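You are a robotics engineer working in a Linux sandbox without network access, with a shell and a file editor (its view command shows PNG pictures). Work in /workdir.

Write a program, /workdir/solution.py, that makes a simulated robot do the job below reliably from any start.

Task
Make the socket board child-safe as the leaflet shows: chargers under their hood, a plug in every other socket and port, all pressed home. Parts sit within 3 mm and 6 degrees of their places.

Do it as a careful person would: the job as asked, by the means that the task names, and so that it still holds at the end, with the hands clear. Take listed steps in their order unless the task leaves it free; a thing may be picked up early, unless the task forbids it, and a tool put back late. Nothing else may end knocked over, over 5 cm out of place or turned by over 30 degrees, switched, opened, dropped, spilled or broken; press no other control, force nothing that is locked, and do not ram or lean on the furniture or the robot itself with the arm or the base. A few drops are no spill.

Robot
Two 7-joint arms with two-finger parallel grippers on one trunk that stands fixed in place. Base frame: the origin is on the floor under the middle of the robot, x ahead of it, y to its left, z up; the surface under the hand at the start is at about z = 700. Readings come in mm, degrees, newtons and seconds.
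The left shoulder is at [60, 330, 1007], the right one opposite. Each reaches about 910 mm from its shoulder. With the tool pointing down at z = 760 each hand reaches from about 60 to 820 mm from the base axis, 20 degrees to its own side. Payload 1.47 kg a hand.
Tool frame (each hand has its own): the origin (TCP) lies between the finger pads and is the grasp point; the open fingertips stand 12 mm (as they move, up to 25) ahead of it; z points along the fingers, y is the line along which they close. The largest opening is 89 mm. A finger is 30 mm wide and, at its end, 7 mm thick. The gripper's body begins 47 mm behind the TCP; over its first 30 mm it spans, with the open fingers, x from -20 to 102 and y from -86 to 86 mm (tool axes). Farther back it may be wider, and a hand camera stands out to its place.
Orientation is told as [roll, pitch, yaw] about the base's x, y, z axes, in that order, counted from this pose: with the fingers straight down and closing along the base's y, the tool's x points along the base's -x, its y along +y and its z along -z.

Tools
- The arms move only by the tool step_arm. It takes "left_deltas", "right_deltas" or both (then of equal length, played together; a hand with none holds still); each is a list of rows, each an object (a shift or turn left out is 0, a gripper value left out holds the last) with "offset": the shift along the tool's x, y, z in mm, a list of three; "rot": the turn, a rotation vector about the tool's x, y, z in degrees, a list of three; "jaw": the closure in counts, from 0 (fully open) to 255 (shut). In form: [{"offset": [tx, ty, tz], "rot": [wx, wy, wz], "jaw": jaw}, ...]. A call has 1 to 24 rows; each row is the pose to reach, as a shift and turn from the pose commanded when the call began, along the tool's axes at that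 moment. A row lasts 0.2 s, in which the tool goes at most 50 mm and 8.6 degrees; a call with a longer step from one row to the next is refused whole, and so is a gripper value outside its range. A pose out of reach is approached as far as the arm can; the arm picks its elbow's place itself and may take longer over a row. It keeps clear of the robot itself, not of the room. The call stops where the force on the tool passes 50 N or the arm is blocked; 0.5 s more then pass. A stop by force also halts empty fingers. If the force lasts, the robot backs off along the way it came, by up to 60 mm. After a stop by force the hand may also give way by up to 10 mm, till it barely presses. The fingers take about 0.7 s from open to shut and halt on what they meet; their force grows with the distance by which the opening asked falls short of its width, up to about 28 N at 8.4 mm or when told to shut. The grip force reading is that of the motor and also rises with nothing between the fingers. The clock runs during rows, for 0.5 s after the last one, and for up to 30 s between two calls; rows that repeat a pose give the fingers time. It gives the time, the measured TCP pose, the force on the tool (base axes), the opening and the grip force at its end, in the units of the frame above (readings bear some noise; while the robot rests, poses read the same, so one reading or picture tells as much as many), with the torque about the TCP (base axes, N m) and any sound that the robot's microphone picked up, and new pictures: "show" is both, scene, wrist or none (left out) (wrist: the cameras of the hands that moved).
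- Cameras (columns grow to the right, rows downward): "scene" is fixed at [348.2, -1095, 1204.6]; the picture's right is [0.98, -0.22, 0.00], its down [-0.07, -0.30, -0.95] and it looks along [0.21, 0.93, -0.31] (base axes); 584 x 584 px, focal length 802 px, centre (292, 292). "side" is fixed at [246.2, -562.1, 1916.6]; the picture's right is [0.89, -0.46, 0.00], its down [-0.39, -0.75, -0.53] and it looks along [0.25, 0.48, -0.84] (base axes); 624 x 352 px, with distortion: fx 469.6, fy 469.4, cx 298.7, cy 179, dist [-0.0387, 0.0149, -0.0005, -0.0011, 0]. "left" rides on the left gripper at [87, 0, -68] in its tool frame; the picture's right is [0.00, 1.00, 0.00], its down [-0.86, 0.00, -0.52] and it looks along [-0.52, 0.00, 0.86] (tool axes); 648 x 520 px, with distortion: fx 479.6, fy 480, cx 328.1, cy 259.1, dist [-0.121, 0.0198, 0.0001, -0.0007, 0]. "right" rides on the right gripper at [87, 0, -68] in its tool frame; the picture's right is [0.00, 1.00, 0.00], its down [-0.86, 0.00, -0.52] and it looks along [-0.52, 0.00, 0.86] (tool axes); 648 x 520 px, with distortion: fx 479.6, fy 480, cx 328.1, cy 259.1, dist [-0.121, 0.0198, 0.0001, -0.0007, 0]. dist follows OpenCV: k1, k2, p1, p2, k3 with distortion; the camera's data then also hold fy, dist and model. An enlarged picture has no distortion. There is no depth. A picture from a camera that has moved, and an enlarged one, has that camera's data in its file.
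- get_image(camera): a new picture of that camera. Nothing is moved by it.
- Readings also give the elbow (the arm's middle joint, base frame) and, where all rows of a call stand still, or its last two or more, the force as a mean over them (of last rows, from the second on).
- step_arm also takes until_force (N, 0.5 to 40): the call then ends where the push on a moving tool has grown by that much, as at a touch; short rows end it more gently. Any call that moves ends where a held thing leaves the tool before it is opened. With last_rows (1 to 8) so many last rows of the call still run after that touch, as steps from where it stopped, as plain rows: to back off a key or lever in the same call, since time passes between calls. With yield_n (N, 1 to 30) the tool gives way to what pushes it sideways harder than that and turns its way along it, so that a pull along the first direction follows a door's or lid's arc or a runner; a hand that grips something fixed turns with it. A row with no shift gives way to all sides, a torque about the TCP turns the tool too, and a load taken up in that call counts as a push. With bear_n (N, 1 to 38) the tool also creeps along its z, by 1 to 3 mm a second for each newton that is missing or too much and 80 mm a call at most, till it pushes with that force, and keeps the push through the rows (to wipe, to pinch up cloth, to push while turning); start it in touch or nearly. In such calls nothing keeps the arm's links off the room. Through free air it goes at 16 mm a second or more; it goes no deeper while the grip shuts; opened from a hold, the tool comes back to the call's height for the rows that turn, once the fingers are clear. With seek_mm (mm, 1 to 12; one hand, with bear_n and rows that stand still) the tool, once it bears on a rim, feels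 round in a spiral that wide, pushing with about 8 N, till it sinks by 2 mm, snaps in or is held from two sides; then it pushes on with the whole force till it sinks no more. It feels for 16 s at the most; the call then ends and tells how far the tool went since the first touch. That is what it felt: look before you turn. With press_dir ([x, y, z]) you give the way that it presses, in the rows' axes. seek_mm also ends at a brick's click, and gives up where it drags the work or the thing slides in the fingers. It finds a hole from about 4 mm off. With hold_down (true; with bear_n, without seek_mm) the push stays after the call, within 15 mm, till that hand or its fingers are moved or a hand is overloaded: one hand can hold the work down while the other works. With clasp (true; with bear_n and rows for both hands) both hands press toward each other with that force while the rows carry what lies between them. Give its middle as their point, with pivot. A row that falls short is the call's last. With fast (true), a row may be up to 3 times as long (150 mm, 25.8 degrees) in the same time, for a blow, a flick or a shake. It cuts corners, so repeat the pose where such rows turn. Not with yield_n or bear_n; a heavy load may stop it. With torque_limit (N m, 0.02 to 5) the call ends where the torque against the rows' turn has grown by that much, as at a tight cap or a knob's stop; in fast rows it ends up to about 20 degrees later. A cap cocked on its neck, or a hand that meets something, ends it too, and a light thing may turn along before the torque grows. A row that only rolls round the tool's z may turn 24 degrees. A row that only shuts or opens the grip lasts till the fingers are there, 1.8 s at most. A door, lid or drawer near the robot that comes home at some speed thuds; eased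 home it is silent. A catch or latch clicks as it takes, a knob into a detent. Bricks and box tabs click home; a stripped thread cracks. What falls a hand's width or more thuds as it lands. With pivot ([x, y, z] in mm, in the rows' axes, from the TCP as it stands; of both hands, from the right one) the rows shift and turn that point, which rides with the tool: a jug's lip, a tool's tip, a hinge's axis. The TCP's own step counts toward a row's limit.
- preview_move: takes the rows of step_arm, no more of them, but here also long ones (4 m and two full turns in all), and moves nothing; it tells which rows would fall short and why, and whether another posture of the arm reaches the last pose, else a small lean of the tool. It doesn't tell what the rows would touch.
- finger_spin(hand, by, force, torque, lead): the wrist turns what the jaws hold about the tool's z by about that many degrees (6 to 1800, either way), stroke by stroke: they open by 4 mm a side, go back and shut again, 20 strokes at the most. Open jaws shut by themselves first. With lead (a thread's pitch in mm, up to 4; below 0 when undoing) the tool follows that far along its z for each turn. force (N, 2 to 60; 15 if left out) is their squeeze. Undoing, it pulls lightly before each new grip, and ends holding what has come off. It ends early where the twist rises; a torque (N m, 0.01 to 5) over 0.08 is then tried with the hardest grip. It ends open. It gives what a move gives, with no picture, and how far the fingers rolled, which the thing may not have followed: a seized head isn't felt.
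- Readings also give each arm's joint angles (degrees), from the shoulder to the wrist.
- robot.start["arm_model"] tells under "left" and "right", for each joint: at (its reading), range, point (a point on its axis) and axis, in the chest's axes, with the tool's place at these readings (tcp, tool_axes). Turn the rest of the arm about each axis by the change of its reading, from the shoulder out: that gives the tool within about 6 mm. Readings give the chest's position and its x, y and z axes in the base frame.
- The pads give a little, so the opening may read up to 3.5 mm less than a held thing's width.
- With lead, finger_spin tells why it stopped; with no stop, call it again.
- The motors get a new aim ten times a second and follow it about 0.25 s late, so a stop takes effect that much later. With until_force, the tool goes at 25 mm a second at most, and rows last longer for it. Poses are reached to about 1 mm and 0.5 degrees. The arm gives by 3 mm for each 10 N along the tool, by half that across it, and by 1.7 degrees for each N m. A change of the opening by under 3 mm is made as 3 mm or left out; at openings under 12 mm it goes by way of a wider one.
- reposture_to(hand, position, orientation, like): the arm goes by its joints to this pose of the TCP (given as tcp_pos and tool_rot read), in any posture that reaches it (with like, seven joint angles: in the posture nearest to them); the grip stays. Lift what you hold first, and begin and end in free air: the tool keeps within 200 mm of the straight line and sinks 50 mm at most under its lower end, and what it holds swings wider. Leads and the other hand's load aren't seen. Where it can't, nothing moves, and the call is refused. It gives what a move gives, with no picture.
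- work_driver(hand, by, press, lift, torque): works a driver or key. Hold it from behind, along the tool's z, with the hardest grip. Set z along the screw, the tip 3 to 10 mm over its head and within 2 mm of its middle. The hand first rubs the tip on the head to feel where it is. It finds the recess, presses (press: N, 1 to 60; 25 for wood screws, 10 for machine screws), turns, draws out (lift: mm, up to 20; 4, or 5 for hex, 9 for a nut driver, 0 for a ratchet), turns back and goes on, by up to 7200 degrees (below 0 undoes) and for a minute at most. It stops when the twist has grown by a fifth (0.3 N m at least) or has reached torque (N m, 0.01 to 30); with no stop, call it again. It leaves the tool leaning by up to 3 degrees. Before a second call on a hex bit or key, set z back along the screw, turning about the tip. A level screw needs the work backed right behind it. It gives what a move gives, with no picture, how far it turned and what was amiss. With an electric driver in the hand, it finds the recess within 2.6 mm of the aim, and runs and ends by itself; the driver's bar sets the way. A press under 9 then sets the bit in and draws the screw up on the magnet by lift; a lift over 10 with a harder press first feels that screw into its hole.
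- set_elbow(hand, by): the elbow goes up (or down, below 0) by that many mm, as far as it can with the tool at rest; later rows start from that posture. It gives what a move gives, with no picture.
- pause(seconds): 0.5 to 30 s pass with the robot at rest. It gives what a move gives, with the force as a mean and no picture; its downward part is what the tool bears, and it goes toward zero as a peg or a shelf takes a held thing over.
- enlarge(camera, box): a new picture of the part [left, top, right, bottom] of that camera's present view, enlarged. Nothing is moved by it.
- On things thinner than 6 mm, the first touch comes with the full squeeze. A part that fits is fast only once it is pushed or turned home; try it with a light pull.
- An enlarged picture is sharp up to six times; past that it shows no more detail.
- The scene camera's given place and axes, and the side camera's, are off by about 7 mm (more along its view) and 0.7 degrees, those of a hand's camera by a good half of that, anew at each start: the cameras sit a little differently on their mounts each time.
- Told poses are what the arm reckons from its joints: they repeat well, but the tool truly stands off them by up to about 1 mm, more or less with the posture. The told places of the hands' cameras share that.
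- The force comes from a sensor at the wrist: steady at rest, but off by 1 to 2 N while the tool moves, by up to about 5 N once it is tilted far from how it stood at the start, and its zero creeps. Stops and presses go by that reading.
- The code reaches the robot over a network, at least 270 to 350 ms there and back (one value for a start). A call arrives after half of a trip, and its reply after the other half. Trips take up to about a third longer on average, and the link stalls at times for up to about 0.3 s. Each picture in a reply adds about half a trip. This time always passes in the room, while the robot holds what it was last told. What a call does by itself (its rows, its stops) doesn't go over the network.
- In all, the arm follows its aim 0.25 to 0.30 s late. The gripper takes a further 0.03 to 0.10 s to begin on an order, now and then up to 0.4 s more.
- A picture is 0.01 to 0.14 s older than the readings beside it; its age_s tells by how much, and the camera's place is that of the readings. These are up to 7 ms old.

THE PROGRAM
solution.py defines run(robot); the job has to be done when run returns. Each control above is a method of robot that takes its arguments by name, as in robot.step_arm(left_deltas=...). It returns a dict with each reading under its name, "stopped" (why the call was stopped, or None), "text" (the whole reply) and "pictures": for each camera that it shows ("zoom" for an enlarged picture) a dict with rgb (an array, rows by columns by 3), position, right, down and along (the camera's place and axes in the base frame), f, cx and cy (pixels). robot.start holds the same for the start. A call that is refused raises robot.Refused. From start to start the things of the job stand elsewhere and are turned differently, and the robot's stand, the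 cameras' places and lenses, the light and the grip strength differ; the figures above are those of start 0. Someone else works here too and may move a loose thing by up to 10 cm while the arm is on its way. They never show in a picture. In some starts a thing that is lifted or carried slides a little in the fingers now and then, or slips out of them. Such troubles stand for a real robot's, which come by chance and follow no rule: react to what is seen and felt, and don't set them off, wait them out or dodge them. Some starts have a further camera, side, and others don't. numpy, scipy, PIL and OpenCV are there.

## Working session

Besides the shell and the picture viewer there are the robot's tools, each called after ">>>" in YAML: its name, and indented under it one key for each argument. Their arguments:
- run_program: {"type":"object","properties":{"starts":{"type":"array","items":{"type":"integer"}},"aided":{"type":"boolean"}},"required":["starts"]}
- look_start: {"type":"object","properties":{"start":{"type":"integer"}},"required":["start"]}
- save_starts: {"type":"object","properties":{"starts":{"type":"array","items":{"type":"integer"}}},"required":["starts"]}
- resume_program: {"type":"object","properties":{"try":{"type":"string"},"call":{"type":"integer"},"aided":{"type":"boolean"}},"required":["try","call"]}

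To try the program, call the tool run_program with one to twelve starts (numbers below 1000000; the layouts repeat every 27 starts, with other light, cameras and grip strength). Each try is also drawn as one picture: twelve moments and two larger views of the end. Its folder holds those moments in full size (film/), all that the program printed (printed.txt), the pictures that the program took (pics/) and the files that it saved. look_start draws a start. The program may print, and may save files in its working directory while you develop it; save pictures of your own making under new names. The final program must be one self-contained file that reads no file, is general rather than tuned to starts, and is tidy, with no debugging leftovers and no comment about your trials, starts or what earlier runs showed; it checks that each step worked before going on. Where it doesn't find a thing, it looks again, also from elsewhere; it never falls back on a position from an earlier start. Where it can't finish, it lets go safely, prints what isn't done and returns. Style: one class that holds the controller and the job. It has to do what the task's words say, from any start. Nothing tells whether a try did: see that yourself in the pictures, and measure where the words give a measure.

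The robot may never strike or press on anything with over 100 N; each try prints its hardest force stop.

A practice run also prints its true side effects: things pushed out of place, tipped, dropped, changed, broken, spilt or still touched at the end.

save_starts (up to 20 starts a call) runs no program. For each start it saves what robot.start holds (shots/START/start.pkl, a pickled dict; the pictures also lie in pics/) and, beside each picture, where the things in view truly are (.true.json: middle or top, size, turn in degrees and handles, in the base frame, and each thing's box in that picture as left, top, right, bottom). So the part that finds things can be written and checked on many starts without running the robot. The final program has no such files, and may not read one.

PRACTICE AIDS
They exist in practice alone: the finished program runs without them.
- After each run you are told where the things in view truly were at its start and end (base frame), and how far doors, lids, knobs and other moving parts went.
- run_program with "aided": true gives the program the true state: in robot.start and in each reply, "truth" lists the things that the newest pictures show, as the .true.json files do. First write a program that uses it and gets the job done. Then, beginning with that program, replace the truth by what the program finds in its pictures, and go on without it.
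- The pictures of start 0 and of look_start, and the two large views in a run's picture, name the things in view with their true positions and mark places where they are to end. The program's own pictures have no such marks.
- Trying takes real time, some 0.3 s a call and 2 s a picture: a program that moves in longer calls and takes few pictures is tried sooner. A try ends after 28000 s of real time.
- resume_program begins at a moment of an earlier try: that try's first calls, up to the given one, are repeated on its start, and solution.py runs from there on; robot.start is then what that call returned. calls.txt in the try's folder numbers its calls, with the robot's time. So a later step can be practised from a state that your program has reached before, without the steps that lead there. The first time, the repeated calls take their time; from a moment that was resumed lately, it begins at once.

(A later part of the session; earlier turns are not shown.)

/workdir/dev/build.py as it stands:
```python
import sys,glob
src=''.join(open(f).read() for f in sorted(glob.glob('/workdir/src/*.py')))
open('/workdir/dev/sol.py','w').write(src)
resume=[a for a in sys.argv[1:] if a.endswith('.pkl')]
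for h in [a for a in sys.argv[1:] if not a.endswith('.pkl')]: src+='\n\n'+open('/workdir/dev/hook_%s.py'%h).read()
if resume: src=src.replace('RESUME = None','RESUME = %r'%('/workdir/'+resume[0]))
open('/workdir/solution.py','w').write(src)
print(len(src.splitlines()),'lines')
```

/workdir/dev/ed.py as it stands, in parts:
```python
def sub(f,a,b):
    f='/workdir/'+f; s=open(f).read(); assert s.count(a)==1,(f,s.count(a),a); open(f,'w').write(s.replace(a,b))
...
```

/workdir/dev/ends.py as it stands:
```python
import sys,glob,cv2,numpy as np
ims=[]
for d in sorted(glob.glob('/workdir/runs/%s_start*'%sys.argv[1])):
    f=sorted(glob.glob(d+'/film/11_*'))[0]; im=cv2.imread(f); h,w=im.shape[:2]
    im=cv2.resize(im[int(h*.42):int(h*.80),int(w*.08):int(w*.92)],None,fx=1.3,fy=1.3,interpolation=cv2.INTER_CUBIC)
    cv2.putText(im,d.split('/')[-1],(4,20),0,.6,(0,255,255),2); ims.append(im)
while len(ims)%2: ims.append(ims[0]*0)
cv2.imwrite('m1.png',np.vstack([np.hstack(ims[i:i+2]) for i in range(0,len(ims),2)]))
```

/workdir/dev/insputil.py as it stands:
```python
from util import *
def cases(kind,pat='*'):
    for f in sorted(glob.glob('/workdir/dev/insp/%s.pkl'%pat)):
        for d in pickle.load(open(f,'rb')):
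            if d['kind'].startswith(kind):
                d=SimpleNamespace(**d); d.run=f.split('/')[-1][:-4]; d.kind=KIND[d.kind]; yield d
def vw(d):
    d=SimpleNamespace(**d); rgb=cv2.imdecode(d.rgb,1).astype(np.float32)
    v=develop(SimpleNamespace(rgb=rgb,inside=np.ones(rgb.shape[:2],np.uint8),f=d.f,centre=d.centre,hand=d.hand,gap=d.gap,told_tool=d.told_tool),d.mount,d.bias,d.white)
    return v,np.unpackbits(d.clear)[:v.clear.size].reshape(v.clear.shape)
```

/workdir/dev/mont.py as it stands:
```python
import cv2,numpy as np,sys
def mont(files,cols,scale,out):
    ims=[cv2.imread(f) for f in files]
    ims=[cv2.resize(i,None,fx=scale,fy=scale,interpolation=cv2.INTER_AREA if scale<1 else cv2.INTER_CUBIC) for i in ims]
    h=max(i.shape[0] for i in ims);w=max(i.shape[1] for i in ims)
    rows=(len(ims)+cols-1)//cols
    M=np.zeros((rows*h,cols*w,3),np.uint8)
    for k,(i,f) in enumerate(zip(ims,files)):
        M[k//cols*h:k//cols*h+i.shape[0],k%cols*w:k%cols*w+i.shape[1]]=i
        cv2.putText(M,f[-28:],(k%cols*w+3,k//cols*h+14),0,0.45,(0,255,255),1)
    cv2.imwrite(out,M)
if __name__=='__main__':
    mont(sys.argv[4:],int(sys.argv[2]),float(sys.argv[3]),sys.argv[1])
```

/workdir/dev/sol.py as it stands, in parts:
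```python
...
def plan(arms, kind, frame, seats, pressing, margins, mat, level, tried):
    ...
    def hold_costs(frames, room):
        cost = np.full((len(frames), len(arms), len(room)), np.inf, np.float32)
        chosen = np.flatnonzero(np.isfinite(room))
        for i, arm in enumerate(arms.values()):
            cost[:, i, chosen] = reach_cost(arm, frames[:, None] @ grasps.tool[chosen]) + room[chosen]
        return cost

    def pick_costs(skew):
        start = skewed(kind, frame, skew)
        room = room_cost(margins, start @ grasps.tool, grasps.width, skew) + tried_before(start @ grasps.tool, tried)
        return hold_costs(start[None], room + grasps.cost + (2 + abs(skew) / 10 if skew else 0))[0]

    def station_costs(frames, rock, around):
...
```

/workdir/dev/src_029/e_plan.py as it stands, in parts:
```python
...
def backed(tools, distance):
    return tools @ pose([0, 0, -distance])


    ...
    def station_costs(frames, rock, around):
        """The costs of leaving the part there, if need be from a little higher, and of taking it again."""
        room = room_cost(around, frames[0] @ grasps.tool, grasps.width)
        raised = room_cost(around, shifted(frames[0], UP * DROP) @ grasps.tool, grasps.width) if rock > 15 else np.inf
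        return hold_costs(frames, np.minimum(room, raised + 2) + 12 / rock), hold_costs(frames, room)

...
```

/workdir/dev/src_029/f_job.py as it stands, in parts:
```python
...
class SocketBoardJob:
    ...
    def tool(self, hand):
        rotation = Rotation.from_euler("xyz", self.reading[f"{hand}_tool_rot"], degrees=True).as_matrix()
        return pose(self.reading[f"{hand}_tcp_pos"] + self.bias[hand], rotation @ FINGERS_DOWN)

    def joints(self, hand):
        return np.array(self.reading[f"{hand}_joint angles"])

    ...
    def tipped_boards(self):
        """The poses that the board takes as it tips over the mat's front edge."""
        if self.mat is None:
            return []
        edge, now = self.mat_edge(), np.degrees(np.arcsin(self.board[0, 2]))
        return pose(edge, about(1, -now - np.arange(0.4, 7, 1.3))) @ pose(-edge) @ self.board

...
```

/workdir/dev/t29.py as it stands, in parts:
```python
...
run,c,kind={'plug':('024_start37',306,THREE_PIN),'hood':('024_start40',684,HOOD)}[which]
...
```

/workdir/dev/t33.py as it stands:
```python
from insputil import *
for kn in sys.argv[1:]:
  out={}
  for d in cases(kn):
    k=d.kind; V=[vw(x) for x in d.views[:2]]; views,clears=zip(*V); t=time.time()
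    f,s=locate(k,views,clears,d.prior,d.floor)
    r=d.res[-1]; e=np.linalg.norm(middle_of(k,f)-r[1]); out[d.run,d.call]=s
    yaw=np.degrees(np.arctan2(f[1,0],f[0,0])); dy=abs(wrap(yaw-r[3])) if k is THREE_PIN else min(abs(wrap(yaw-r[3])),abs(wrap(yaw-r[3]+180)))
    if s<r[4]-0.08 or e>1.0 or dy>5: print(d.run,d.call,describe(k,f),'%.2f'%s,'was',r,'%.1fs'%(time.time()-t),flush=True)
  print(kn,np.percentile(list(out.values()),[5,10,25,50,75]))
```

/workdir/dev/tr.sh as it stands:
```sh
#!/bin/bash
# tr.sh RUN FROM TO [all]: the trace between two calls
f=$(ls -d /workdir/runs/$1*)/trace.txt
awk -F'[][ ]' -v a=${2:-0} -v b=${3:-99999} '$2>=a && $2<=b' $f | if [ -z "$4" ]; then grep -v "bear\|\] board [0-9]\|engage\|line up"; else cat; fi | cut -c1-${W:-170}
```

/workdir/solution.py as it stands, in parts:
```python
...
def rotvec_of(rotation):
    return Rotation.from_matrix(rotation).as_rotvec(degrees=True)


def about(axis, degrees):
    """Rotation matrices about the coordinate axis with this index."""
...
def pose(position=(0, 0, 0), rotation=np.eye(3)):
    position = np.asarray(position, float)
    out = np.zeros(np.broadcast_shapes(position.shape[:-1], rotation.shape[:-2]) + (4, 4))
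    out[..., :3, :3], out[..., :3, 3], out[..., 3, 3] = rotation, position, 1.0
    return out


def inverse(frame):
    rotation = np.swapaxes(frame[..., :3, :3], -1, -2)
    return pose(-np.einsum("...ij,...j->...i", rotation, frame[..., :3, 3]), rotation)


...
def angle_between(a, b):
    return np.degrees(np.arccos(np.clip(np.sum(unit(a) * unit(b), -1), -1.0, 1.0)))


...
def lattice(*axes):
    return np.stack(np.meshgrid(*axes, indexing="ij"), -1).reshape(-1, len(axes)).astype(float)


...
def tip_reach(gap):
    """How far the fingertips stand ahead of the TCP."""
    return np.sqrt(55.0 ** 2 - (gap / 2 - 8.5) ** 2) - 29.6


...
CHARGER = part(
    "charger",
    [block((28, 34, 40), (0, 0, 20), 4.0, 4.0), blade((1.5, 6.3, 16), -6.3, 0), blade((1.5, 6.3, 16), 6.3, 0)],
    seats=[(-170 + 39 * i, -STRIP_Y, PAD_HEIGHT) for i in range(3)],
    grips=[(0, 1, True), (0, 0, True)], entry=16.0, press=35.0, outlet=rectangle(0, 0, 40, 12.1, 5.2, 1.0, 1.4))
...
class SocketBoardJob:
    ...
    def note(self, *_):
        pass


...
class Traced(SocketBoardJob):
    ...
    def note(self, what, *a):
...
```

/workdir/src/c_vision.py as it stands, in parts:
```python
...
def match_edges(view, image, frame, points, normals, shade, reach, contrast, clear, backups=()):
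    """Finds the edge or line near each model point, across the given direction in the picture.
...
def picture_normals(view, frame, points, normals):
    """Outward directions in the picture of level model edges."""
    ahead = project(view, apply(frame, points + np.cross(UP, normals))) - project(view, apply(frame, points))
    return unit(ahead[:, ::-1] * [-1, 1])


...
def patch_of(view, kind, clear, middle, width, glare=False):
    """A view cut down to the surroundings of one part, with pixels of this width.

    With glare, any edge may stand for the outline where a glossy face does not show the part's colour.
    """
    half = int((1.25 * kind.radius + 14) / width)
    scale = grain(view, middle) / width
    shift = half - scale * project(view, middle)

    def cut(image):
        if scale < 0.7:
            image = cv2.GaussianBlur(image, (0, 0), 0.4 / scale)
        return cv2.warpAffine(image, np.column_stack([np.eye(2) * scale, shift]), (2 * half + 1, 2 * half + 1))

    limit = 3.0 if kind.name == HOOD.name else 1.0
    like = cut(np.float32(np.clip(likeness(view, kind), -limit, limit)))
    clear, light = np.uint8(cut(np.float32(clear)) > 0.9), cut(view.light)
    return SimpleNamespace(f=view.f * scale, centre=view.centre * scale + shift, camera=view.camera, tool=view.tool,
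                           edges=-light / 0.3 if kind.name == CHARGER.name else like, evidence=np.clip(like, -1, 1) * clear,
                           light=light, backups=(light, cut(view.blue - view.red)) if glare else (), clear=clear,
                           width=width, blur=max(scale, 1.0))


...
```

```bash
cd /workdir/dev && python - <<'EOF'
from ed import *
sub('src/e_plan.py','''        return hold_costs(start[None], room + grasps.cost + (2 + abs(skew) / 10 if skew else 0))[0]
''','''        twist = np.where(np.isfinite(grasps.press), 2 + abs(skew) / 10, np.inf) if skew else 0.0
        return hold_costs(start[None], room + grasps.cost + twist)[0]
''')
EOF
python build.py log trace; cd ..; grep -n '.\{121,\}' src/*.py | grep -v self.note | cut -c1-200; python -m pyflakes dev/sol.py 2>&1 | head; cat dev/t29.py
```

```text
2249 lines
src/c_vision.py:313:                           edges=-light / 0.3 if kind.name == CHARGER.name else like, evidence=np.clip(like, -1, 1) * clear,
src/c_vision.py:355:            matches.append(match_edges(patch, patch.light, frame, points, picture_normals(patch, frame, points, normals),
src/c_vision.py:465:    fine = [patch_of(view, kind, clear, middle, kind.radius / 110, kind is CHARGER) for view, clear in zip(views, clears)]
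src/e_plan.py:64:        cost[chosen] = np.where((body > 5) & (way_in > 0.6), 5 / np.maximum(body, 5) + 1 / np.maximum(way_in, 1), np.inf)
src/e_plan.py:199:        ends, puts, takes = map(np.concatenate, zip((ends, puts, takes), (frames, *station_costs(frames, way.rock, flat))))
src/e_plan.py:207:    lean, aside = lattice([0, -15, 15, -30, 30, -45, 45, -55, 55], np.linspace(-1, 1, 13) * max(0.8 * kind.radius, 15)).T
src/e_plan.py:214:        tools = level @ pose(np.column_stack([aside, np.full(len(aside), (across.max() + across.min()) / 2), 0 * aside]),
src/e_plan.py:309:    cost += np.linalg.norm(tools[:, :3, 3] - tool[:3, 3], axis=1) / 400 + angle_between(tools[:, :3, 0], tool[:3, 0]) / 150
src/e_plan.py:367:    return [{"offset": step[:3, 3].tolist(), "rot": rotvec_of(step[:3, :3]).tolist()} for step in inverse(origin) @ poses]
src/f_job.py:109:                self.reading = self.robot.reposture_to(hand=hand, position=rest[:3, 3].tolist(), orientation=[0, 0, 180],
src/f_job.py:237:        for starts, reaches in ((self.tipped_boards(), (4, 2.5, 1.2, 0.6)), (self.board @ pose(offsets), (12, 8, 4, 2, 1, 0.6))):
src/f_job.py:322:            found = [(SimpleNamespace(kind=kind, frame=frame), contrast) for frame, contrast in found if contrast > 0.45]
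python3.13: No module named pyflakes
from util import *
from t26 import scene_of
import sys
which=sys.argv[1]; n=int(sys.argv[2]); rng=np.random.default_rng(int(sys.argv[3]))
run,c,kind={'plug':('024_start37',306,THREE_PIN),'hood':('024_start40',684,HOOD)}[which]
job,item,scene=scene_of(run,c,kind); print('leaflet',job.leaflet[:3,3],'board',job.board[:3,3])
k=0
while k<n:
    way=kind.ways[rng.integers(len(kind.ways))]
    if which=='hood':
        way=[w for w in kind.ways if abs(w.rotation[2,1])>.9][rng.integers(2)]; p=np.array([rng.uniform(780,950),rng.uniform(-560,-60)])
    else:
        r=rng.uniform(850,905); a=np.radians(rng.uniform(-8,10)); p=np.array([60+r*np.cos(a),330+r*np.sin(a)])
    yaw=rng.uniform(0,360); f=placed(kind,about(2,yaw)@way.rotation,np.array([*p,job.level+way.depth]))
    pts=apply(f,outline_of(kind,5.0))
    if (pts[:,2]-heights_at(scene[0].bare,pts)).min()<-2: continue
    k+=1; t=time.time()
    c=plan(job.arms,kind,f,job.free_seats(kind),True,*scene) or plan_clearing(job.arms,kind,f,job.board,*scene)
    arm=job.arms['left' if p[1]>0 else 'right']
    print('r %.0f'%np.linalg.norm(p-arm.shoulder[:2]),describe(kind,f),'|',c and ('ROUGH ' if c.rough else '')+say_plan(kind,f,c)[:66],'%.0fs'%(time.time()-t),flush=True)
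```

```bash
cd /workdir/dev && python - <<'EOF'
from ed import *
sub('src/c_vision.py','''    return SimpleNamespace(f=view.f * scale, centre=view.centre * scale + shift, camera=view.camera, tool=view.tool,
                           edges=-light / 0.3 if kind.name == CHARGER.name else like, evidence=np.clip(like, -1, 1) * clear,
                           light=light, backups=(light, cut(view.blue - view.red)) if glare else (), clear=clear,
                           width=width, blur=max(scale, 1.0))
''','''    return SimpleNamespace(f=view.f * scale, centre=view.centre * scale + shift, camera=view.camera, tool=view.tool,
                           edges=-light / 0.3 if kind.name == CHARGER.name else like, light=light, clear=clear,
                           evidence=np.clip(like, -1, 1) * clear, width=width, blur=max(scale, 1.0),
                           backups=(light, cut(view.blue - view.red)) if glare else ())
''')
sub('src/c_vision.py','''            matches.append(match_edges(patch, patch.light, frame, points, picture_normals(patch, frame, points, normals),
                                       np.ones(len(points)), reach, 0.05, patch.clear))
''','''            across = picture_normals(patch, frame, points, normals)
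            matches.append(match_edges(patch, patch.light, frame, points, across, np.ones(len(points)), reach, 0.05,
                                       patch.clear))
''')
sub('src/c_vision.py','''    fine = [patch_of(view, kind, clear, middle, kind.radius / 110, kind is CHARGER) for view, clear in zip(views, clears)]
''','''    fine = [patch_of(view, kind, clear, middle, kind.radius / 110, glare=kind is CHARGER)
            for view, clear in zip(views, clears)]
''')
sub('src/e_plan.py','''        cost[chosen] = np.where((body > 5) & (way_in > 0.6), 5 / np.maximum(body, 5) + 1 / np.maximum(way_in, 1), np.inf)
''','''        tightness = 5 / np.maximum(body, 5) + 1 / np.maximum(way_in, 1)
        cost[chosen] = np.where((body > 5) & (way_in > 0.6), tightness, np.inf)
''')
sub('src/e_plan.py','''        ends, puts, takes = map(np.concatenate, zip((ends, puts, takes), (frames, *station_costs(frames, way.rock, flat))))
''','''        added = (frames, *station_costs(frames, way.rock, flat))
        ends, puts, takes = map(np.concatenate, zip((ends, puts, takes), added))
''')
sub('src/e_plan.py','''    lean, aside = lattice([0, -15, 15, -30, 30, -45, 45, -55, 55], np.linspace(-1, 1, 13) * max(0.8 * kind.radius, 15)).T
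''','''    offsets = np.linspace(-1, 1, 13) * max(0.8 * kind.radius, 15)
    lean, aside = lattice([0, -15, 15, -30, 30, -45, 45, -55, 55], offsets).T
''')
sub('src/e_plan.py','''        tools = level @ pose(np.column_stack([aside, np.full(len(aside), (across.max() + across.min()) / 2), 0 * aside]),
                             about(1, lean)) @ pose([0, 0, -tip_reach(width)])
''','''        centres = np.outer(aside, [1, 0, 0]) + [0, (across.max() + across.min()) / 2, 0]
        tools = backed(level @ pose(centres, about(1, lean)), tip_reach(width))
''')
sub('src/e_plan.py','''    cost += np.linalg.norm(tools[:, :3, 3] - tool[:3, 3], axis=1) / 400 + angle_between(tools[:, :3, 0], tool[:3, 0]) / 150
''','''    cost += np.linalg.norm(tools[:, :3, 3] - tool[:3, 3], axis=1) / 400
    cost += angle_between(tools[:, :3, 0], tool[:3, 0]) / 150
''')
sub('src/e_plan.py','''    return [{"offset": step[:3, 3].tolist(), "rot": rotvec_of(step[:3, :3]).tolist()} for step in inverse(origin) @ poses]
''','''    steps = inverse(origin) @ poses
    return [{"offset": step[:3, 3].tolist(), "rot": rotvec_of(step[:3, :3]).tolist()} for step in steps]
''')
sub('src/f_job.py','''                self.reading = self.robot.reposture_to(hand=hand, position=rest[:3, 3].tolist(), orientation=[0, 0, 180],
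                                                       like=plain.joints.tolist())
''','''                self.reading = self.robot.reposture_to(hand=hand, position=rest[:3, 3].tolist(),
                                                       orientation=[0, 0, 180], like=plain.joints.tolist())
''')
sub('src/f_job.py','''        for starts, reaches in ((self.tipped_boards(), (4, 2.5, 1.2, 0.6)), (self.board @ pose(offsets), (12, 8, 4, 2, 1, 0.6))):
''','''        for starts, reaches in ((self.tipped_boards(), (4, 2.5, 1.2, 0.6)),
                                (self.board @ pose(offsets), (12, 8, 4, 2, 1, 0.6))):
''')
sub('src/f_job.py','''            found = [(SimpleNamespace(kind=kind, frame=frame), contrast) for frame, contrast in found if contrast > 0.45]
''','''            found = [(SimpleNamespace(kind=kind, frame=frame), score) for frame, score in found if score > 0.45]
''')
s=open('build.py').read()
s=s.replace("open('/workdir/solution.py','w').write(src)","""if len(sys.argv)==1:
    src=''.join(l for l in src.splitlines(True) if not l.lstrip().startswith('self.note('))
    src=src.replace('    def note(self, *_):\\n        pass\\n\\n','').rstrip()+'\\n'
    assert 'note(' not in src
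open('/workdir/solution.py','w').write(src)""")
open('build.py','w').write(s)
EOF
python build.py log trace; cd ..; grep -n '.\{121,\}' src/*.py | grep -v self.note | cut -c1-200; cd dev; (timeout 500 python t29.py plug 14 1 > o1.txt & timeout 500 python t29.py hood 8 1 > o2.txt; wait); cat o1.txt o2.txt; tail -c 300 ../src/d_map.py | cat -A | tail -3; head -3 ../src/e_plan.py
```

```text
2257 lines
leaflet [886.   -72.   714.62] board [650.8  -69.52 756.88]
r 902 [958.3 245.  732.3] tilt 62 yaw -18 | None 6s
r 867 [927.1 324.2 732.4] tilt 62 yaw -62 | ROUGH left w42 sk0 seat None cost 6.3 pitch 68 picktilt 55 endtilt 55 en 5s
r 880 [932.7 215.  729.8] tilt 115 yaw 91 | ROUGH left w40 sk0 seat None cost 7.0 pitch 110 picktilt 45 endtilt 45 e 5s
r 880 [939.  298.3 729.8] tilt 115 yaw 104 | ROUGH left w40 sk0 seat None cost 6.3 pitch 103 picktilt 55 endtilt 55 e 4s
r 875 [930.8 244.8 726.4] tilt 132 yaw 145 | ROUGH left w38 sk0 seat None cost 8.1 pitch 103 picktilt 55 endtilt 55 e 4s
r 861 [919.8 280.8 729.8] tilt 115 yaw 90 | ROUGH left w40 sk0 seat None cost 4.9 pitch 110 picktilt 45 endtilt 45 e 4s
r 877 [924.3 477.  726.2] tilt 132 yaw -14 | ROUGH left w42 sk0 seat None cost 8.4 pitch 103 picktilt 45 endtilt 45 e 5s
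r 890 [949.5 357.1 729.8] tilt 115 yaw -80 | ROUGH left w40 sk0 seat None cost 10.5 pitch 100 picktilt 55 endtilt 55  5s
r 903 [963.1 350.3 732.6] tilt 62 yaw 42 | None 6s
r 884 [939.5 422.1 726.4] tilt 132 yaw -139 | ROUGH left w45 sk0 seat None cost 8.7 pitch 152 picktilt 55 endtilt 55 e 7s
r 852 [911.9 352.5 733.2] tilt 44 yaw 174 | left w12 sk0 seat None cost 19.4 pitch 83 picktilt 44 endtilt 44 e 3s
r 853 [911.8 382.8 736.6] tilt 0 yaw -53 | left w24 sk-10 seat 5 cost 14.6 pitch 45 picktilt 45 endtilt 45 en 4s
r 864 [917.6 437.1 726.6] tilt 180 yaw 3 | left w36 sk0 seat None cost 31.5 pitch 135 picktilt 45 endtilt 20  5s
r 878 [934.  415.  732.4] tilt 62 yaw 53 | ROUGH left w42 sk0 seat None cost 6.4 pitch 111 picktilt 55 endtilt 55 e 5s
leaflet [886.   -76.   714.73] board [ 541.21 -138.97  756.24]
r 896 [ 941.6 -487.9  740.2] tilt 90 yaw -18 | right w57 sk0 seat None cost 12.4 pitch 90 picktilt 53 endtilt 38  4s
r 858 [ 914.  -408.4  740.2] tilt 90 yaw 163 | right w57 sk0 seat None cost 12.4 pitch 90 picktilt 45 endtilt 45  4s
r 799 [ 848.5 -458.3  740.2] tilt 90 yaw 94 | ROUGH right w3 sk0 seat None cost 3.6 pitch 125 picktilt 35 endtilt 35 e 2s
r 768 [ 827.7 -317.4  740.2] tilt 90 yaw -7 | right w57 sk0 seat None cost 11.4 pitch 90 picktilt 23 endtilt 23  2s
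r 867 [ 916.4 -464.3  740.2] tilt 90 yaw 29 | right w57 sk0 seat None cost 12.4 pitch 90 picktilt 68 endtilt 23  3s
r 727 [ 781.2 -237.1  740.2] tilt 90 yaw -101 | right w57 sk0 seat None cost 12.4 pitch 90 picktilt 23 endtilt 23  3s
r 778 [ 827.9 -452.4  740.2] tilt 90 yaw -130 | right w57 sk0 seat None cost 11.8 pitch 90 picktilt 60 endtilt 30  3s
r 897 [ 943.8 -484.7  740.2] tilt 90 yaw 174 | right w57 sk0 seat None cost 12.4 pitch 90 picktilt 53 endtilt 38  2s
    frame = candidates(kind, patches, place)[0]$
    frame, _ = fit_part(kind, frame, patches, [8, 8, 5, 2, 2, 15], reaches=(4, 2))$
    return frame, contrast_of(kind, frame, patches)$
# ---------------------------------------------------------------- grasps and plans

SPARE_GAP, APPROACH, LIFT, HOVER, DROP = 9.0, 36.0, 40.0, 5.0, 6.0
```

```bash
cd /workdir/dev && python - <<'EOF'
s=open('build.py').read()
s=s.replace("src=''.join(open(f).read() for f in sorted(glob.glob('/workdir/src/*.py')))",
"""src=''
for f in sorted(glob.glob('/workdir/src/*.py')):
    t=open(f).read().strip('\\n')+'\\n'; src+=('' if not src else '\\n' if t[0]==' ' else '\\n\\n')+t""")
open('build.py','w').write(s)
EOF
python build.py log trace
```

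```text
2259 lines
```

>>> run_program:
  starts: [54,55,56,57,58,59]

```text
start 54: the program ran to its end; ended at 1243 s after 775 calls; force stops 0; side effects: none; picture: runs/030_start54/film.png
truly, at the start (base frame, mm): socket board middle [619.0, 78.0, 739.0], turned -22.0 degrees; wall charger middle [536.0, 405.0, 747.0], turned -90.0 degrees; wall charger middle [600.0, 405.0, 747.0], turned -90.0 degrees; wall charger middle [664.0, 405.0, 747.0], turned -90.0 degrees; three-pin safety plug middle [533.0, 308.0, 735.0], turned -90.0 degrees; three-pin safety plug middle [736.0, 525.0, 717.0], turned 144.0 degrees; three-pin safety plug middle [647.0, 308.0, 735.0], turned -90.0 degrees; three-pin safety plug middle [774.0, 372.0, 732.0], turned -93.0 degrees; three-pin safety plug middle [761.0, 308.0, 735.0], turned -90.0 degrees; three-pin safety plug middle [917.0, 287.0, 732.0], turned -160.0 degrees; two-pin safety plug middle [550.0, -245.0, 735.0], turned -90.0 degrees; two-pin safety plug middle [605.0, -245.0, 735.0], turned -90.0 degrees; two-pin safety plug middle [660.0, -245.0, 735.0], turned -90.0 degrees; port plug middle [541.0, -320.0, 738.0], turned -90.0 degrees; port plug middle [587.0, -320.0, 738.0], turned -90.0 degrees; port plug middle [633.0, -320.0, 738.0], turned -90.0 degrees
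truly, at the end (base frame, mm): socket board middle [613.0, 80.0, 739.0], turned -22.0 degrees; wall charger middle [434.0, 93.0, 775.0], turned 158.0 degrees; wall charger middle [506.0, 63.0, 776.0], turned 158.0 degrees; wall charger middle [470.0, 78.0, 775.0], turned 158.0 degrees; three-pin safety plug middle [736.0, 65.0, 757.0], turned -22.0 degrees; three-pin safety plug middle [581.0, 128.0, 756.0], turned -22.0 degrees; three-pin safety plug middle [684.0, 86.0, 757.0], turned -22.0 degrees; three-pin safety plug middle [529.0, 149.0, 755.0], turned -22.0 degrees; three-pin safety plug middle [632.0, 107.0, 756.0], turned -22.0 degrees; three-pin safety plug middle [477.0, 171.0, 755.0], turned -22.0 degrees; two-pin safety plug middle [632.0, 12.0, 757.0], turned 159.0 degrees; two-pin safety plug middle [593.0, 28.0, 756.0], turned 158.0 degrees; two-pin safety plug middle [555.0, 43.0, 756.0], turned -22.0 degrees; port plug middle [701.0, -16.0, 760.0], turned -22.0 degrees; port plug middle [729.0, -28.0, 760.0], turned 159.0 degrees; port plug middle [673.0, -5.0, 759.0], turned 158.0 degrees
Setback: the charger is not where it was.
All parts are seated.
time 1243.2 calls 776

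start 55: the program ran to its end; ended at 1236 s after 741 calls; force stops 0; side effects: none; picture: runs/030_start55/film.png
truly, at the start (base frame, mm): socket board middle [663.0, 30.0, 740.0], turned -90.0 degrees; wall charger middle [536.0, 405.0, 747.0], turned -90.0 degrees; wall charger middle [600.0, 405.0, 747.0], turned -90.0 degrees; wall charger middle [664.0, 405.0, 747.0], turned -90.0 degrees; three-pin safety plug middle [525.0, 230.0, 732.0], turned -79.0 degrees; three-pin safety plug middle [726.0, 401.0, 732.0], turned -175.0 degrees; three-pin safety plug middle [696.0, 470.0, 732.0], turned -34.0 degrees; three-pin safety plug middle [829.0, 417.0, 732.0], turned 60.0 degrees; three-pin safety plug middle [664.0, 305.0, 735.0], turned -101.0 degrees; three-pin safety plug middle [595.0, 537.0, 716.0], turned 89.0 degrees; two-pin safety plug middle [550.0, -245.0, 735.0], turned -90.0 degrees; two-pin safety plug middle [605.0, -245.0, 735.0], turned -90.0 degrees; two-pin safety plug middle [660.0, -245.0, 735.0], turned -90.0 degrees; port plug middle [541.0, -320.0, 738.0], turned -90.0 degrees; port plug middle [587.0, -320.0, 738.0], turned -90.0 degrees; port plug middle [633.0, -320.0, 738.0], turned -90.0 degrees
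truly, at the end (base frame, mm): socket board middle [659.0, 25.0, 740.0], turned -91.0 degrees; wall charger middle [607.0, 197.0, 777.0], turned -91.0 degrees; wall charger middle [605.0, 119.0, 777.0], turned -92.0 degrees; wall charger middle [606.0, 158.0, 777.0], turned 89.0 degrees; three-pin safety plug middle [692.0, 72.0, 757.0], turned -91.0 degrees; three-pin safety plug middle [689.0, -40.0, 757.0], turned -91.0 degrees; three-pin safety plug middle [693.0, 128.0, 757.0], turned -91.0 degrees; three-pin safety plug middle [688.0, -96.0, 757.0], turned -91.0 degrees; three-pin safety plug middle [695.0, 184.0, 757.0], turned -91.0 degrees; three-pin safety plug middle [690.0, 16.0, 757.0], turned -91.0 degrees; two-pin safety plug middle [601.0, -17.0, 758.0], turned 89.0 degrees; two-pin safety plug middle [602.0, 25.0, 757.0], turned 89.0 degrees; two-pin safety plug middle [603.0, 67.0, 758.0], turned -92.0 degrees; port plug middle [600.0, -91.0, 760.0], turned -91.0 degrees; port plug middle [598.0, -151.0, 760.0], turned 89.0 degrees; port plug middle [600.0, -61.0, 760.0], turned -91.0 degrees
Setback: the port plug has slipped out of the fingers.
All parts are seated.
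time 1236.1 calls 742

start 56: the program ran to its end; ended at 1079 s after 710 calls; force stops 0; side effects: none; picture: runs/030_start56/film.png
truly, at the start (base frame, mm): socket board middle [529.0, 189.0, 738.0], turned 5.0 degrees; wall charger middle [536.0, 455.0, 747.0], turned -90.0 degrees; wall charger middle [600.0, 455.0, 747.0], turned -90.0 degrees; wall charger middle [664.0, 455.0, 747.0], turned -90.0 degrees; three-pin safety plug middle [533.0, 358.0, 735.0], turned -90.0 degrees; three-pin safety plug middle [629.0, 357.0, 735.0], turned -114.0 degrees; three-pin safety plug middle [800.0, 266.0, 732.0], turned 121.0 degrees; three-pin safety plug middle [868.0, 331.0, 731.0], turned -175.0 degrees; three-pin safety plug middle [722.0, 360.0, 735.0], turned 88.0 degrees; three-pin safety plug middle [804.0, 459.0, 732.0], turned -35.0 degrees; two-pin safety plug middle [550.0, -195.0, 735.0], turned -90.0 degrees; two-pin safety plug middle [605.0, -195.0, 735.0], turned -90.0 degrees; two-pin safety plug middle [660.0, -195.0, 735.0], turned -90.0 degrees; port plug middle [541.0, -270.0, 738.0], turned -90.0 degrees; port plug middle [587.0, -270.0, 738.0], turned -90.0 degrees; port plug middle [633.0, -270.0, 738.0], turned -90.0 degrees
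truly, at the end (base frame, mm): socket board middle [522.0, 189.0, 738.0], turned 4.0 degrees; wall charger middle [434.0, 126.0, 775.0], turned 5.0 degrees; wall charger middle [395.0, 123.0, 774.0], turned -175.0 degrees; wall charger middle [356.0, 120.0, 774.0], turned -175.0 degrees; three-pin safety plug middle [638.0, 230.0, 756.0], turned 4.0 degrees; three-pin safety plug middle [583.0, 226.0, 756.0], turned 4.0 degrees; three-pin safety plug middle [471.0, 217.0, 755.0], turned 4.0 degrees; three-pin safety plug middle [359.0, 208.0, 754.0], turned 4.0 degrees; three-pin safety plug middle [527.0, 221.0, 755.0], turned 4.0 degrees; three-pin safety plug middle [415.0, 213.0, 754.0], turned 4.0 degrees; two-pin safety plug middle [570.0, 136.0, 756.0], turned -175.0 degrees; two-pin safety plug middle [528.0, 133.0, 756.0], turned -176.0 degrees; two-pin safety plug middle [486.0, 130.0, 756.0], turned -176.0 degrees; port plug middle [613.0, 140.0, 759.0], turned 5.0 degrees; port plug middle [643.0, 142.0, 759.0], turned 5.0 degrees; port plug middle [673.0, 144.0, 760.0], turned 4.0 degrees
All parts are seated.
time 1078.5 calls 711

start 57: the program ran to its end; ended at 1101 s after 678 calls; force stops 0; side effects: none; picture: runs/030_start57/film.png
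truly, at the start (base frame, mm): socket board middle [660.0, -2.0, 739.0], turned -170.0 degrees; wall charger middle [586.0, 405.0, 747.0], turned -90.0 degrees; wall charger middle [650.0, 405.0, 747.0], turned -90.0 degrees; wall charger middle [714.0, 405.0, 747.0], turned -90.0 degrees; three-pin safety plug middle [706.0, 222.0, 732.0], turned 142.0 degrees; three-pin safety plug middle [864.0, 255.0, 732.0], turned -60.0 degrees; three-pin safety plug middle [745.0, 497.0, 717.0], turned 153.0 degrees; three-pin safety plug middle [840.0, 420.0, 732.0], turned -72.0 degrees; three-pin safety plug middle [621.0, 505.0, 717.0], turned -56.0 degrees; three-pin safety plug middle [886.0, 181.0, 732.0], turned 82.0 degrees; two-pin safety plug middle [600.0, -245.0, 735.0], turned -90.0 degrees; two-pin safety plug middle [655.0, -245.0, 735.0], turned -90.0 degrees; two-pin safety plug middle [710.0, -245.0, 735.0], turned -90.0 degrees; port plug middle [591.0, -320.0, 738.0], turned -90.0 degrees; port plug middle [637.0, -320.0, 738.0], turned -90.0 degrees; port plug middle [683.0, -320.0, 738.0], turned -90.0 degrees
truly, at the end (base frame, mm): socket board middle [656.0, -1.0, 739.0], turned -171.0 degrees; wall charger middle [738.0, 69.0, 777.0], turned 9.0 degrees; wall charger middle [776.0, 75.0, 777.0], turned -171.0 degrees; wall charger middle [815.0, 82.0, 777.0], turned -170.0 degrees; three-pin safety plug middle [654.0, -34.0, 756.0], turned -171.0 degrees; three-pin safety plug middle [764.0, -16.0, 757.0], turned -171.0 degrees; three-pin safety plug middle [598.0, -43.0, 755.0], turned -171.0 degrees; three-pin safety plug middle [543.0, -52.0, 755.0], turned -171.0 degrees; three-pin safety plug middle [709.0, -25.0, 756.0], turned -171.0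 degrees; three-pin safety plug middle [819.0, -7.0, 757.0], turned -171.0 degrees; two-pin safety plug middle [687.0, 60.0, 757.0], turned 9.0 degrees; two-pin safety plug middle [645.0, 54.0, 756.0], turned -171.0 degrees; two-pin safety plug middle [604.0, 47.0, 756.0], turned 9.0 degrees; port plug middle [560.0, 40.0, 758.0], turned -170.0 degrees; port plug middle [501.0, 30.0, 758.0], turned -170.0 degrees; port plug middle [531.0, 35.0, 758.0], turned 9.0 degrees
All parts are seated.
time 1101.0 calls 679

start 58: the program ran to its end; ended at 1187 s after 699 calls; force stops 0; side effects: none; picture: runs/030_start58/film.png
truly, at the start (base frame, mm): socket board middle [562.0, 36.0, 739.0], turned 156.0 degrees; wall charger middle [536.0, 355.0, 747.0], turned -90.0 degrees; wall charger middle [600.0, 355.0, 747.0], turned -90.0 degrees; wall charger middle [664.0, 355.0, 747.0], turned -90.0 degrees; three-pin safety plug middle [570.0, 257.0, 735.0], turned 152.0 degrees; three-pin safety plug middle [555.0, 481.0, 716.0], turned -68.0 degrees; three-pin safety plug middle [804.0, 384.0, 732.0], turned 80.0 degrees; three-pin safety plug middle [849.0, 96.0, 732.0], turned 89.0 degrees; three-pin safety plug middle [743.0, 307.0, 731.0], turned -28.0 degrees; three-pin safety plug middle [846.0, 290.0, 733.0], turned 105.0 degrees; two-pin safety plug middle [550.0, -295.0, 735.0], turned -90.0 degrees; two-pin safety plug middle [605.0, -295.0, 735.0], turned -90.0 degrees; two-pin safety plug middle [660.0, -295.0, 735.0], turned -90.0 degrees; port plug middle [541.0, -370.0, 738.0], turned -90.0 degrees; port plug middle [587.0, -370.0, 738.0], turned -90.0 degrees; port plug middle [633.0, -370.0, 738.0], turned -90.0 degrees
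truly, at the end (base frame, mm): socket board middle [557.0, 37.0, 739.0], turned 156.0 degrees; wall charger middle [735.0, 20.0, 778.0], turned 156.0 degrees; wall charger middle [700.0, 36.0, 777.0], turned -24.0 degrees; wall charger middle [664.0, 51.0, 777.0], turned -23.0 degrees; three-pin safety plug middle [691.0, -57.0, 757.0], turned 156.0 degrees; three-pin safety plug middle [640.0, -34.0, 757.0], turned 156.0 degrees; three-pin safety plug middle [537.0, 11.0, 756.0], turned 156.0 degrees; three-pin safety plug middle [434.0, 56.0, 755.0], turned 156.0 degrees; three-pin safety plug middle [588.0, -12.0, 756.0], turned 156.0 degrees; three-pin safety plug middle [486.0, 33.0, 755.0], turned 156.0 degrees; two-pin safety plug middle [616.0, 72.0, 757.0], turned -24.0 degrees; two-pin safety plug middle [578.0, 89.0, 756.0], turned 156.0 degrees; two-pin safety plug middle [539.0, 106.0, 756.0], turned 156.0 degrees; port plug middle [499.0, 124.0, 758.0], turned -23.0 degrees; port plug middle [444.0, 148.0, 758.0], turned -24.0 degrees; port plug middle [471.0, 135.0, 758.0], turned 156.0 degrees
All parts are seated.
time 1187.3 calls 700

start 59: the program ran to its end; ended at 1160 s after 704 calls; force stops 0; side effects: none; picture: runs/030_start59/film.png
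truly, at the start (base frame, mm): socket board middle [530.0, -5.0, 738.0], turned 156.0 degrees; wall charger middle [536.0, 355.0, 747.0], turned -90.0 degrees; wall charger middle [600.0, 355.0, 747.0], turned -90.0 degrees; wall charger middle [664.0, 355.0, 747.0], turned -90.0 degrees; three-pin safety plug middle [832.0, 116.0, 732.0], turned -132.0 degrees; three-pin safety plug middle [680.0, 421.0, 732.0], turned 13.0 degrees; three-pin safety plug middle [654.0, 202.0, 731.0], turned -78.0 degrees; three-pin safety plug middle [704.0, 258.0, 735.0], turned -90.0 degrees; three-pin safety plug middle [779.0, 358.0, 732.0], turned 100.0 degrees; three-pin safety plug middle [847.0, 322.0, 732.0], turned -142.0 degrees; two-pin safety plug middle [550.0, -295.0, 735.0], turned -90.0 degrees; two-pin safety plug middle [605.0, -295.0, 735.0], turned -90.0 degrees; two-pin safety plug middle [660.0, -295.0, 735.0], turned -90.0 degrees; port plug middle [541.0, -370.0, 738.0], turned -90.0 degrees; port plug middle [587.0, -370.0, 738.0], turned -90.0 degrees; port plug middle [633.0, -370.0, 738.0], turned -90.0 degrees
truly, at the end (base frame, mm): socket board middle [528.0, -5.0, 738.0], turned 156.0 degrees; wall charger middle [706.0, -23.0, 778.0], turned -23.0 degrees; wall charger middle [670.0, -7.0, 778.0], turned 156.0 degrees; wall charger middle [634.0, 9.0, 777.0], turned 156.0 degrees; three-pin safety plug middle [456.0, -8.0, 755.0], turned 156.0 degrees; three-pin safety plug middle [610.0, -76.0, 756.0], turned 156.0 degrees; three-pin safety plug middle [507.0, -31.0, 755.0], turned 156.0 degrees; three-pin safety plug middle [661.0, -99.0, 757.0], turned 156.0 degrees; three-pin safety plug middle [558.0, -54.0, 756.0], turned 156.0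 degrees; three-pin safety plug middle [405.0, 15.0, 754.0], turned 156.0 degrees; two-pin safety plug middle [587.0, 30.0, 757.0], turned 156.0 degrees; two-pin safety plug middle [549.0, 47.0, 756.0], turned 156.0 degrees; two-pin safety plug middle [510.0, 64.0, 756.0], turned 156.0 degrees; port plug middle [470.0, 82.0, 758.0], turned -24.0 degrees; port plug middle [443.0, 94.0, 758.0], turned -24.0 degrees; port plug middle [388.0, 119.0, 757.0], turned -24.0 degrees
Setback: the move was stopped: stopped in row 13 (right hand): the held thing left the tool; the commanded pose is now the measured one.
All parts are seated.
time 1160.1 calls 705
```

```bash
cd /workdir/dev && python ends.py 030 && python sm.py 030 2>&1 | grep -E "^#|!!|hood|>R|>N.*>N"; grep -n "SETBACK" ../runs/030_start54/trace.txt
```

```text
# 030_start54
117 three i.86/t179 L:w48,p166>R i.93/t179 R:w36,p150>N i.96/t112 R:w36,p75>N i.75/t59 R:w12,p0>2 h.00(1,0|5)@199 snap S0.1/.99 
655 charg i.04/t177 !!@661 the charger is not where it was!! L00011 
715 hood i.80/t90 R:w44,p53>N i.90/t0 R:w51,p0>0 snap S3.3/.90 S0.8/.97
# 030_start55
423 port i.78/t5 R:w13,p0>3 STOP@441( hand): the held thing left the tool; the ) !!@442 the port plug has slipped out of the fingers!! L00331 
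701 hood i.95/t90 R:w44,p23>0 snap S0.3/.80
# 030_start56
636 hood i.92/t90 L:w56,p90>N i.90/t90 L:w14,p23>0 T-1 T-2 T-1 snap S0.6/.00
# 030_start57
613 hood i.91/t90 R:w44,p68>N i.84/t0 L:w14,p23>0 seek snap S2.4/.89 S0.1/.97
# 030_start58
645 hood i.90/t90 R:w44,p38>0 bl bl seek snap S0.3/.95
# 030_start59
406 port i.83/t2 R:w18,p0>1 STOP@421(t hand): the held thing left the tool; the) !!@421 the move was stopped: stopped in row 13 (right hand): the held thing left the tool; the commanded pose is now the measured one!! L00331 
655 hood i.93/t91 R:w44,p30>0 bl seek snap S1.7/.85
400:[661 1060] SETBACK the charger is not where it was
```

View /workdir/dev/m1.png

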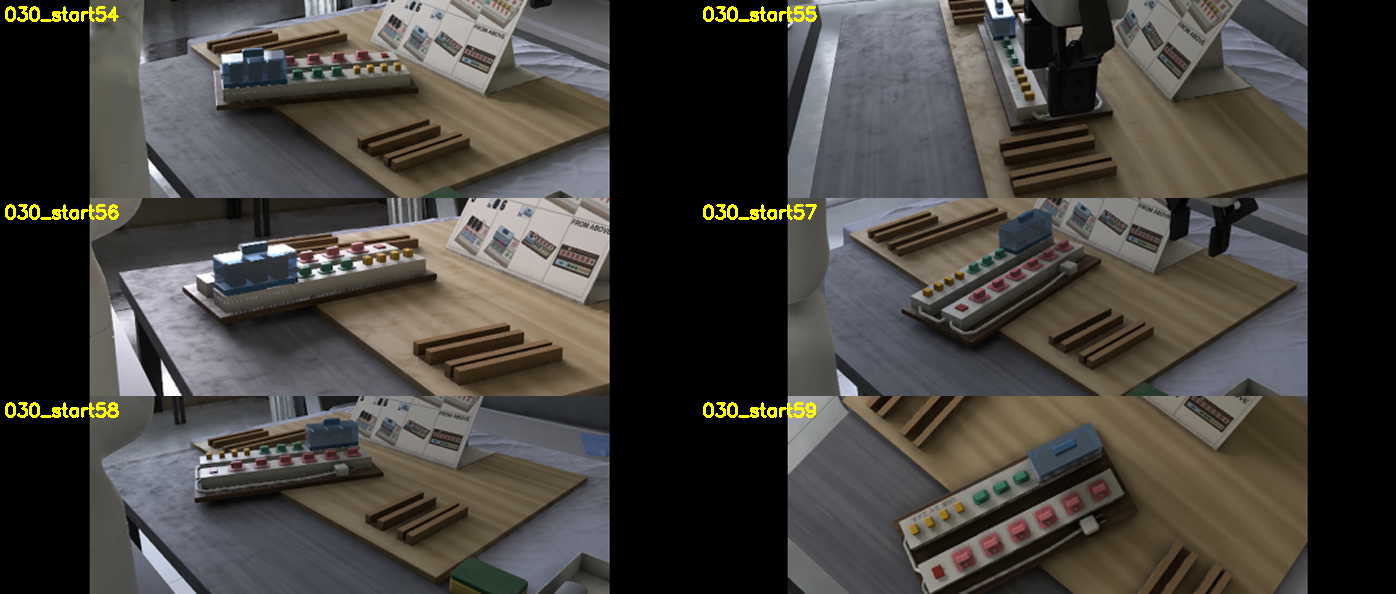

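```bash
cd /workdir/dev && bash tr.sh 030_start54 655 700; python - <<'EOF'
import glob
from mont import mont
fs=sorted(glob.glob('../runs/030_start54/v066*inspect*'))[:2]
for s in (54,57): fs+=sorted(glob.glob('../runs/030_start%d/v*seated*'%s))[-2:]
for s in (59,58): fs+=sorted(glob.glob('../runs/030_start%d/v*seated*'%s))[-1:]
mont(fs,4,0.7,'m1.png')
EOF
```

```text
[655 1050] seated charger [472.3, 75.6, 781.7] tilt 1 yaw -22 share 0.97 [0.02, -0.01, -0.43]
[655 1050] === deliver charger [742. 498. 718.]
[661 1060] inspect charger [745.9, 494.2, 739.6] tilt 177 yaw -148 share 0.04
[661 1060] SETBACK the charger is not where it was
[671 1078] straighten left [  2.  13.  34.  82. -28.  60.  41.]
[680 1087] listed [('hood', [775, -186, 741]), ('charg', [539, 407, 759])]
[680 1087] === deliver charger [539. 407. 759.]
[681 1096] straighten right [ 11.  12.  23.  83. -26.  59.  42.]
[687 1101] inspect charger [536.7, 404.3, 754.3] tilt 1 yaw 90 share 0.74
[687 1101] plan left w 34.0 skew 0 seat 0 cost 0.5 pitch 0 end [437.2, 89.8, 763.6] tilt 1 tooltilt 1
[690 1108] before the grasp charger [537.1, 404.2, 753.5] tilt 1 yaw 90 share 0.85
[694 1115] in hand charger [536.3, 403.4, 793.2] tilt 1 yaw 90 share 0.89 moved [-0.6, 0.1, 0.6] [0.4, 1.7, -0.3]
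[698 1121] in hand charger [434.4, 89.7, 824.0] tilt 1 yaw -22 share 0.98 moved [-0.1, -0.0, -0.1] [-0.1, -0.2, 0.0]
```

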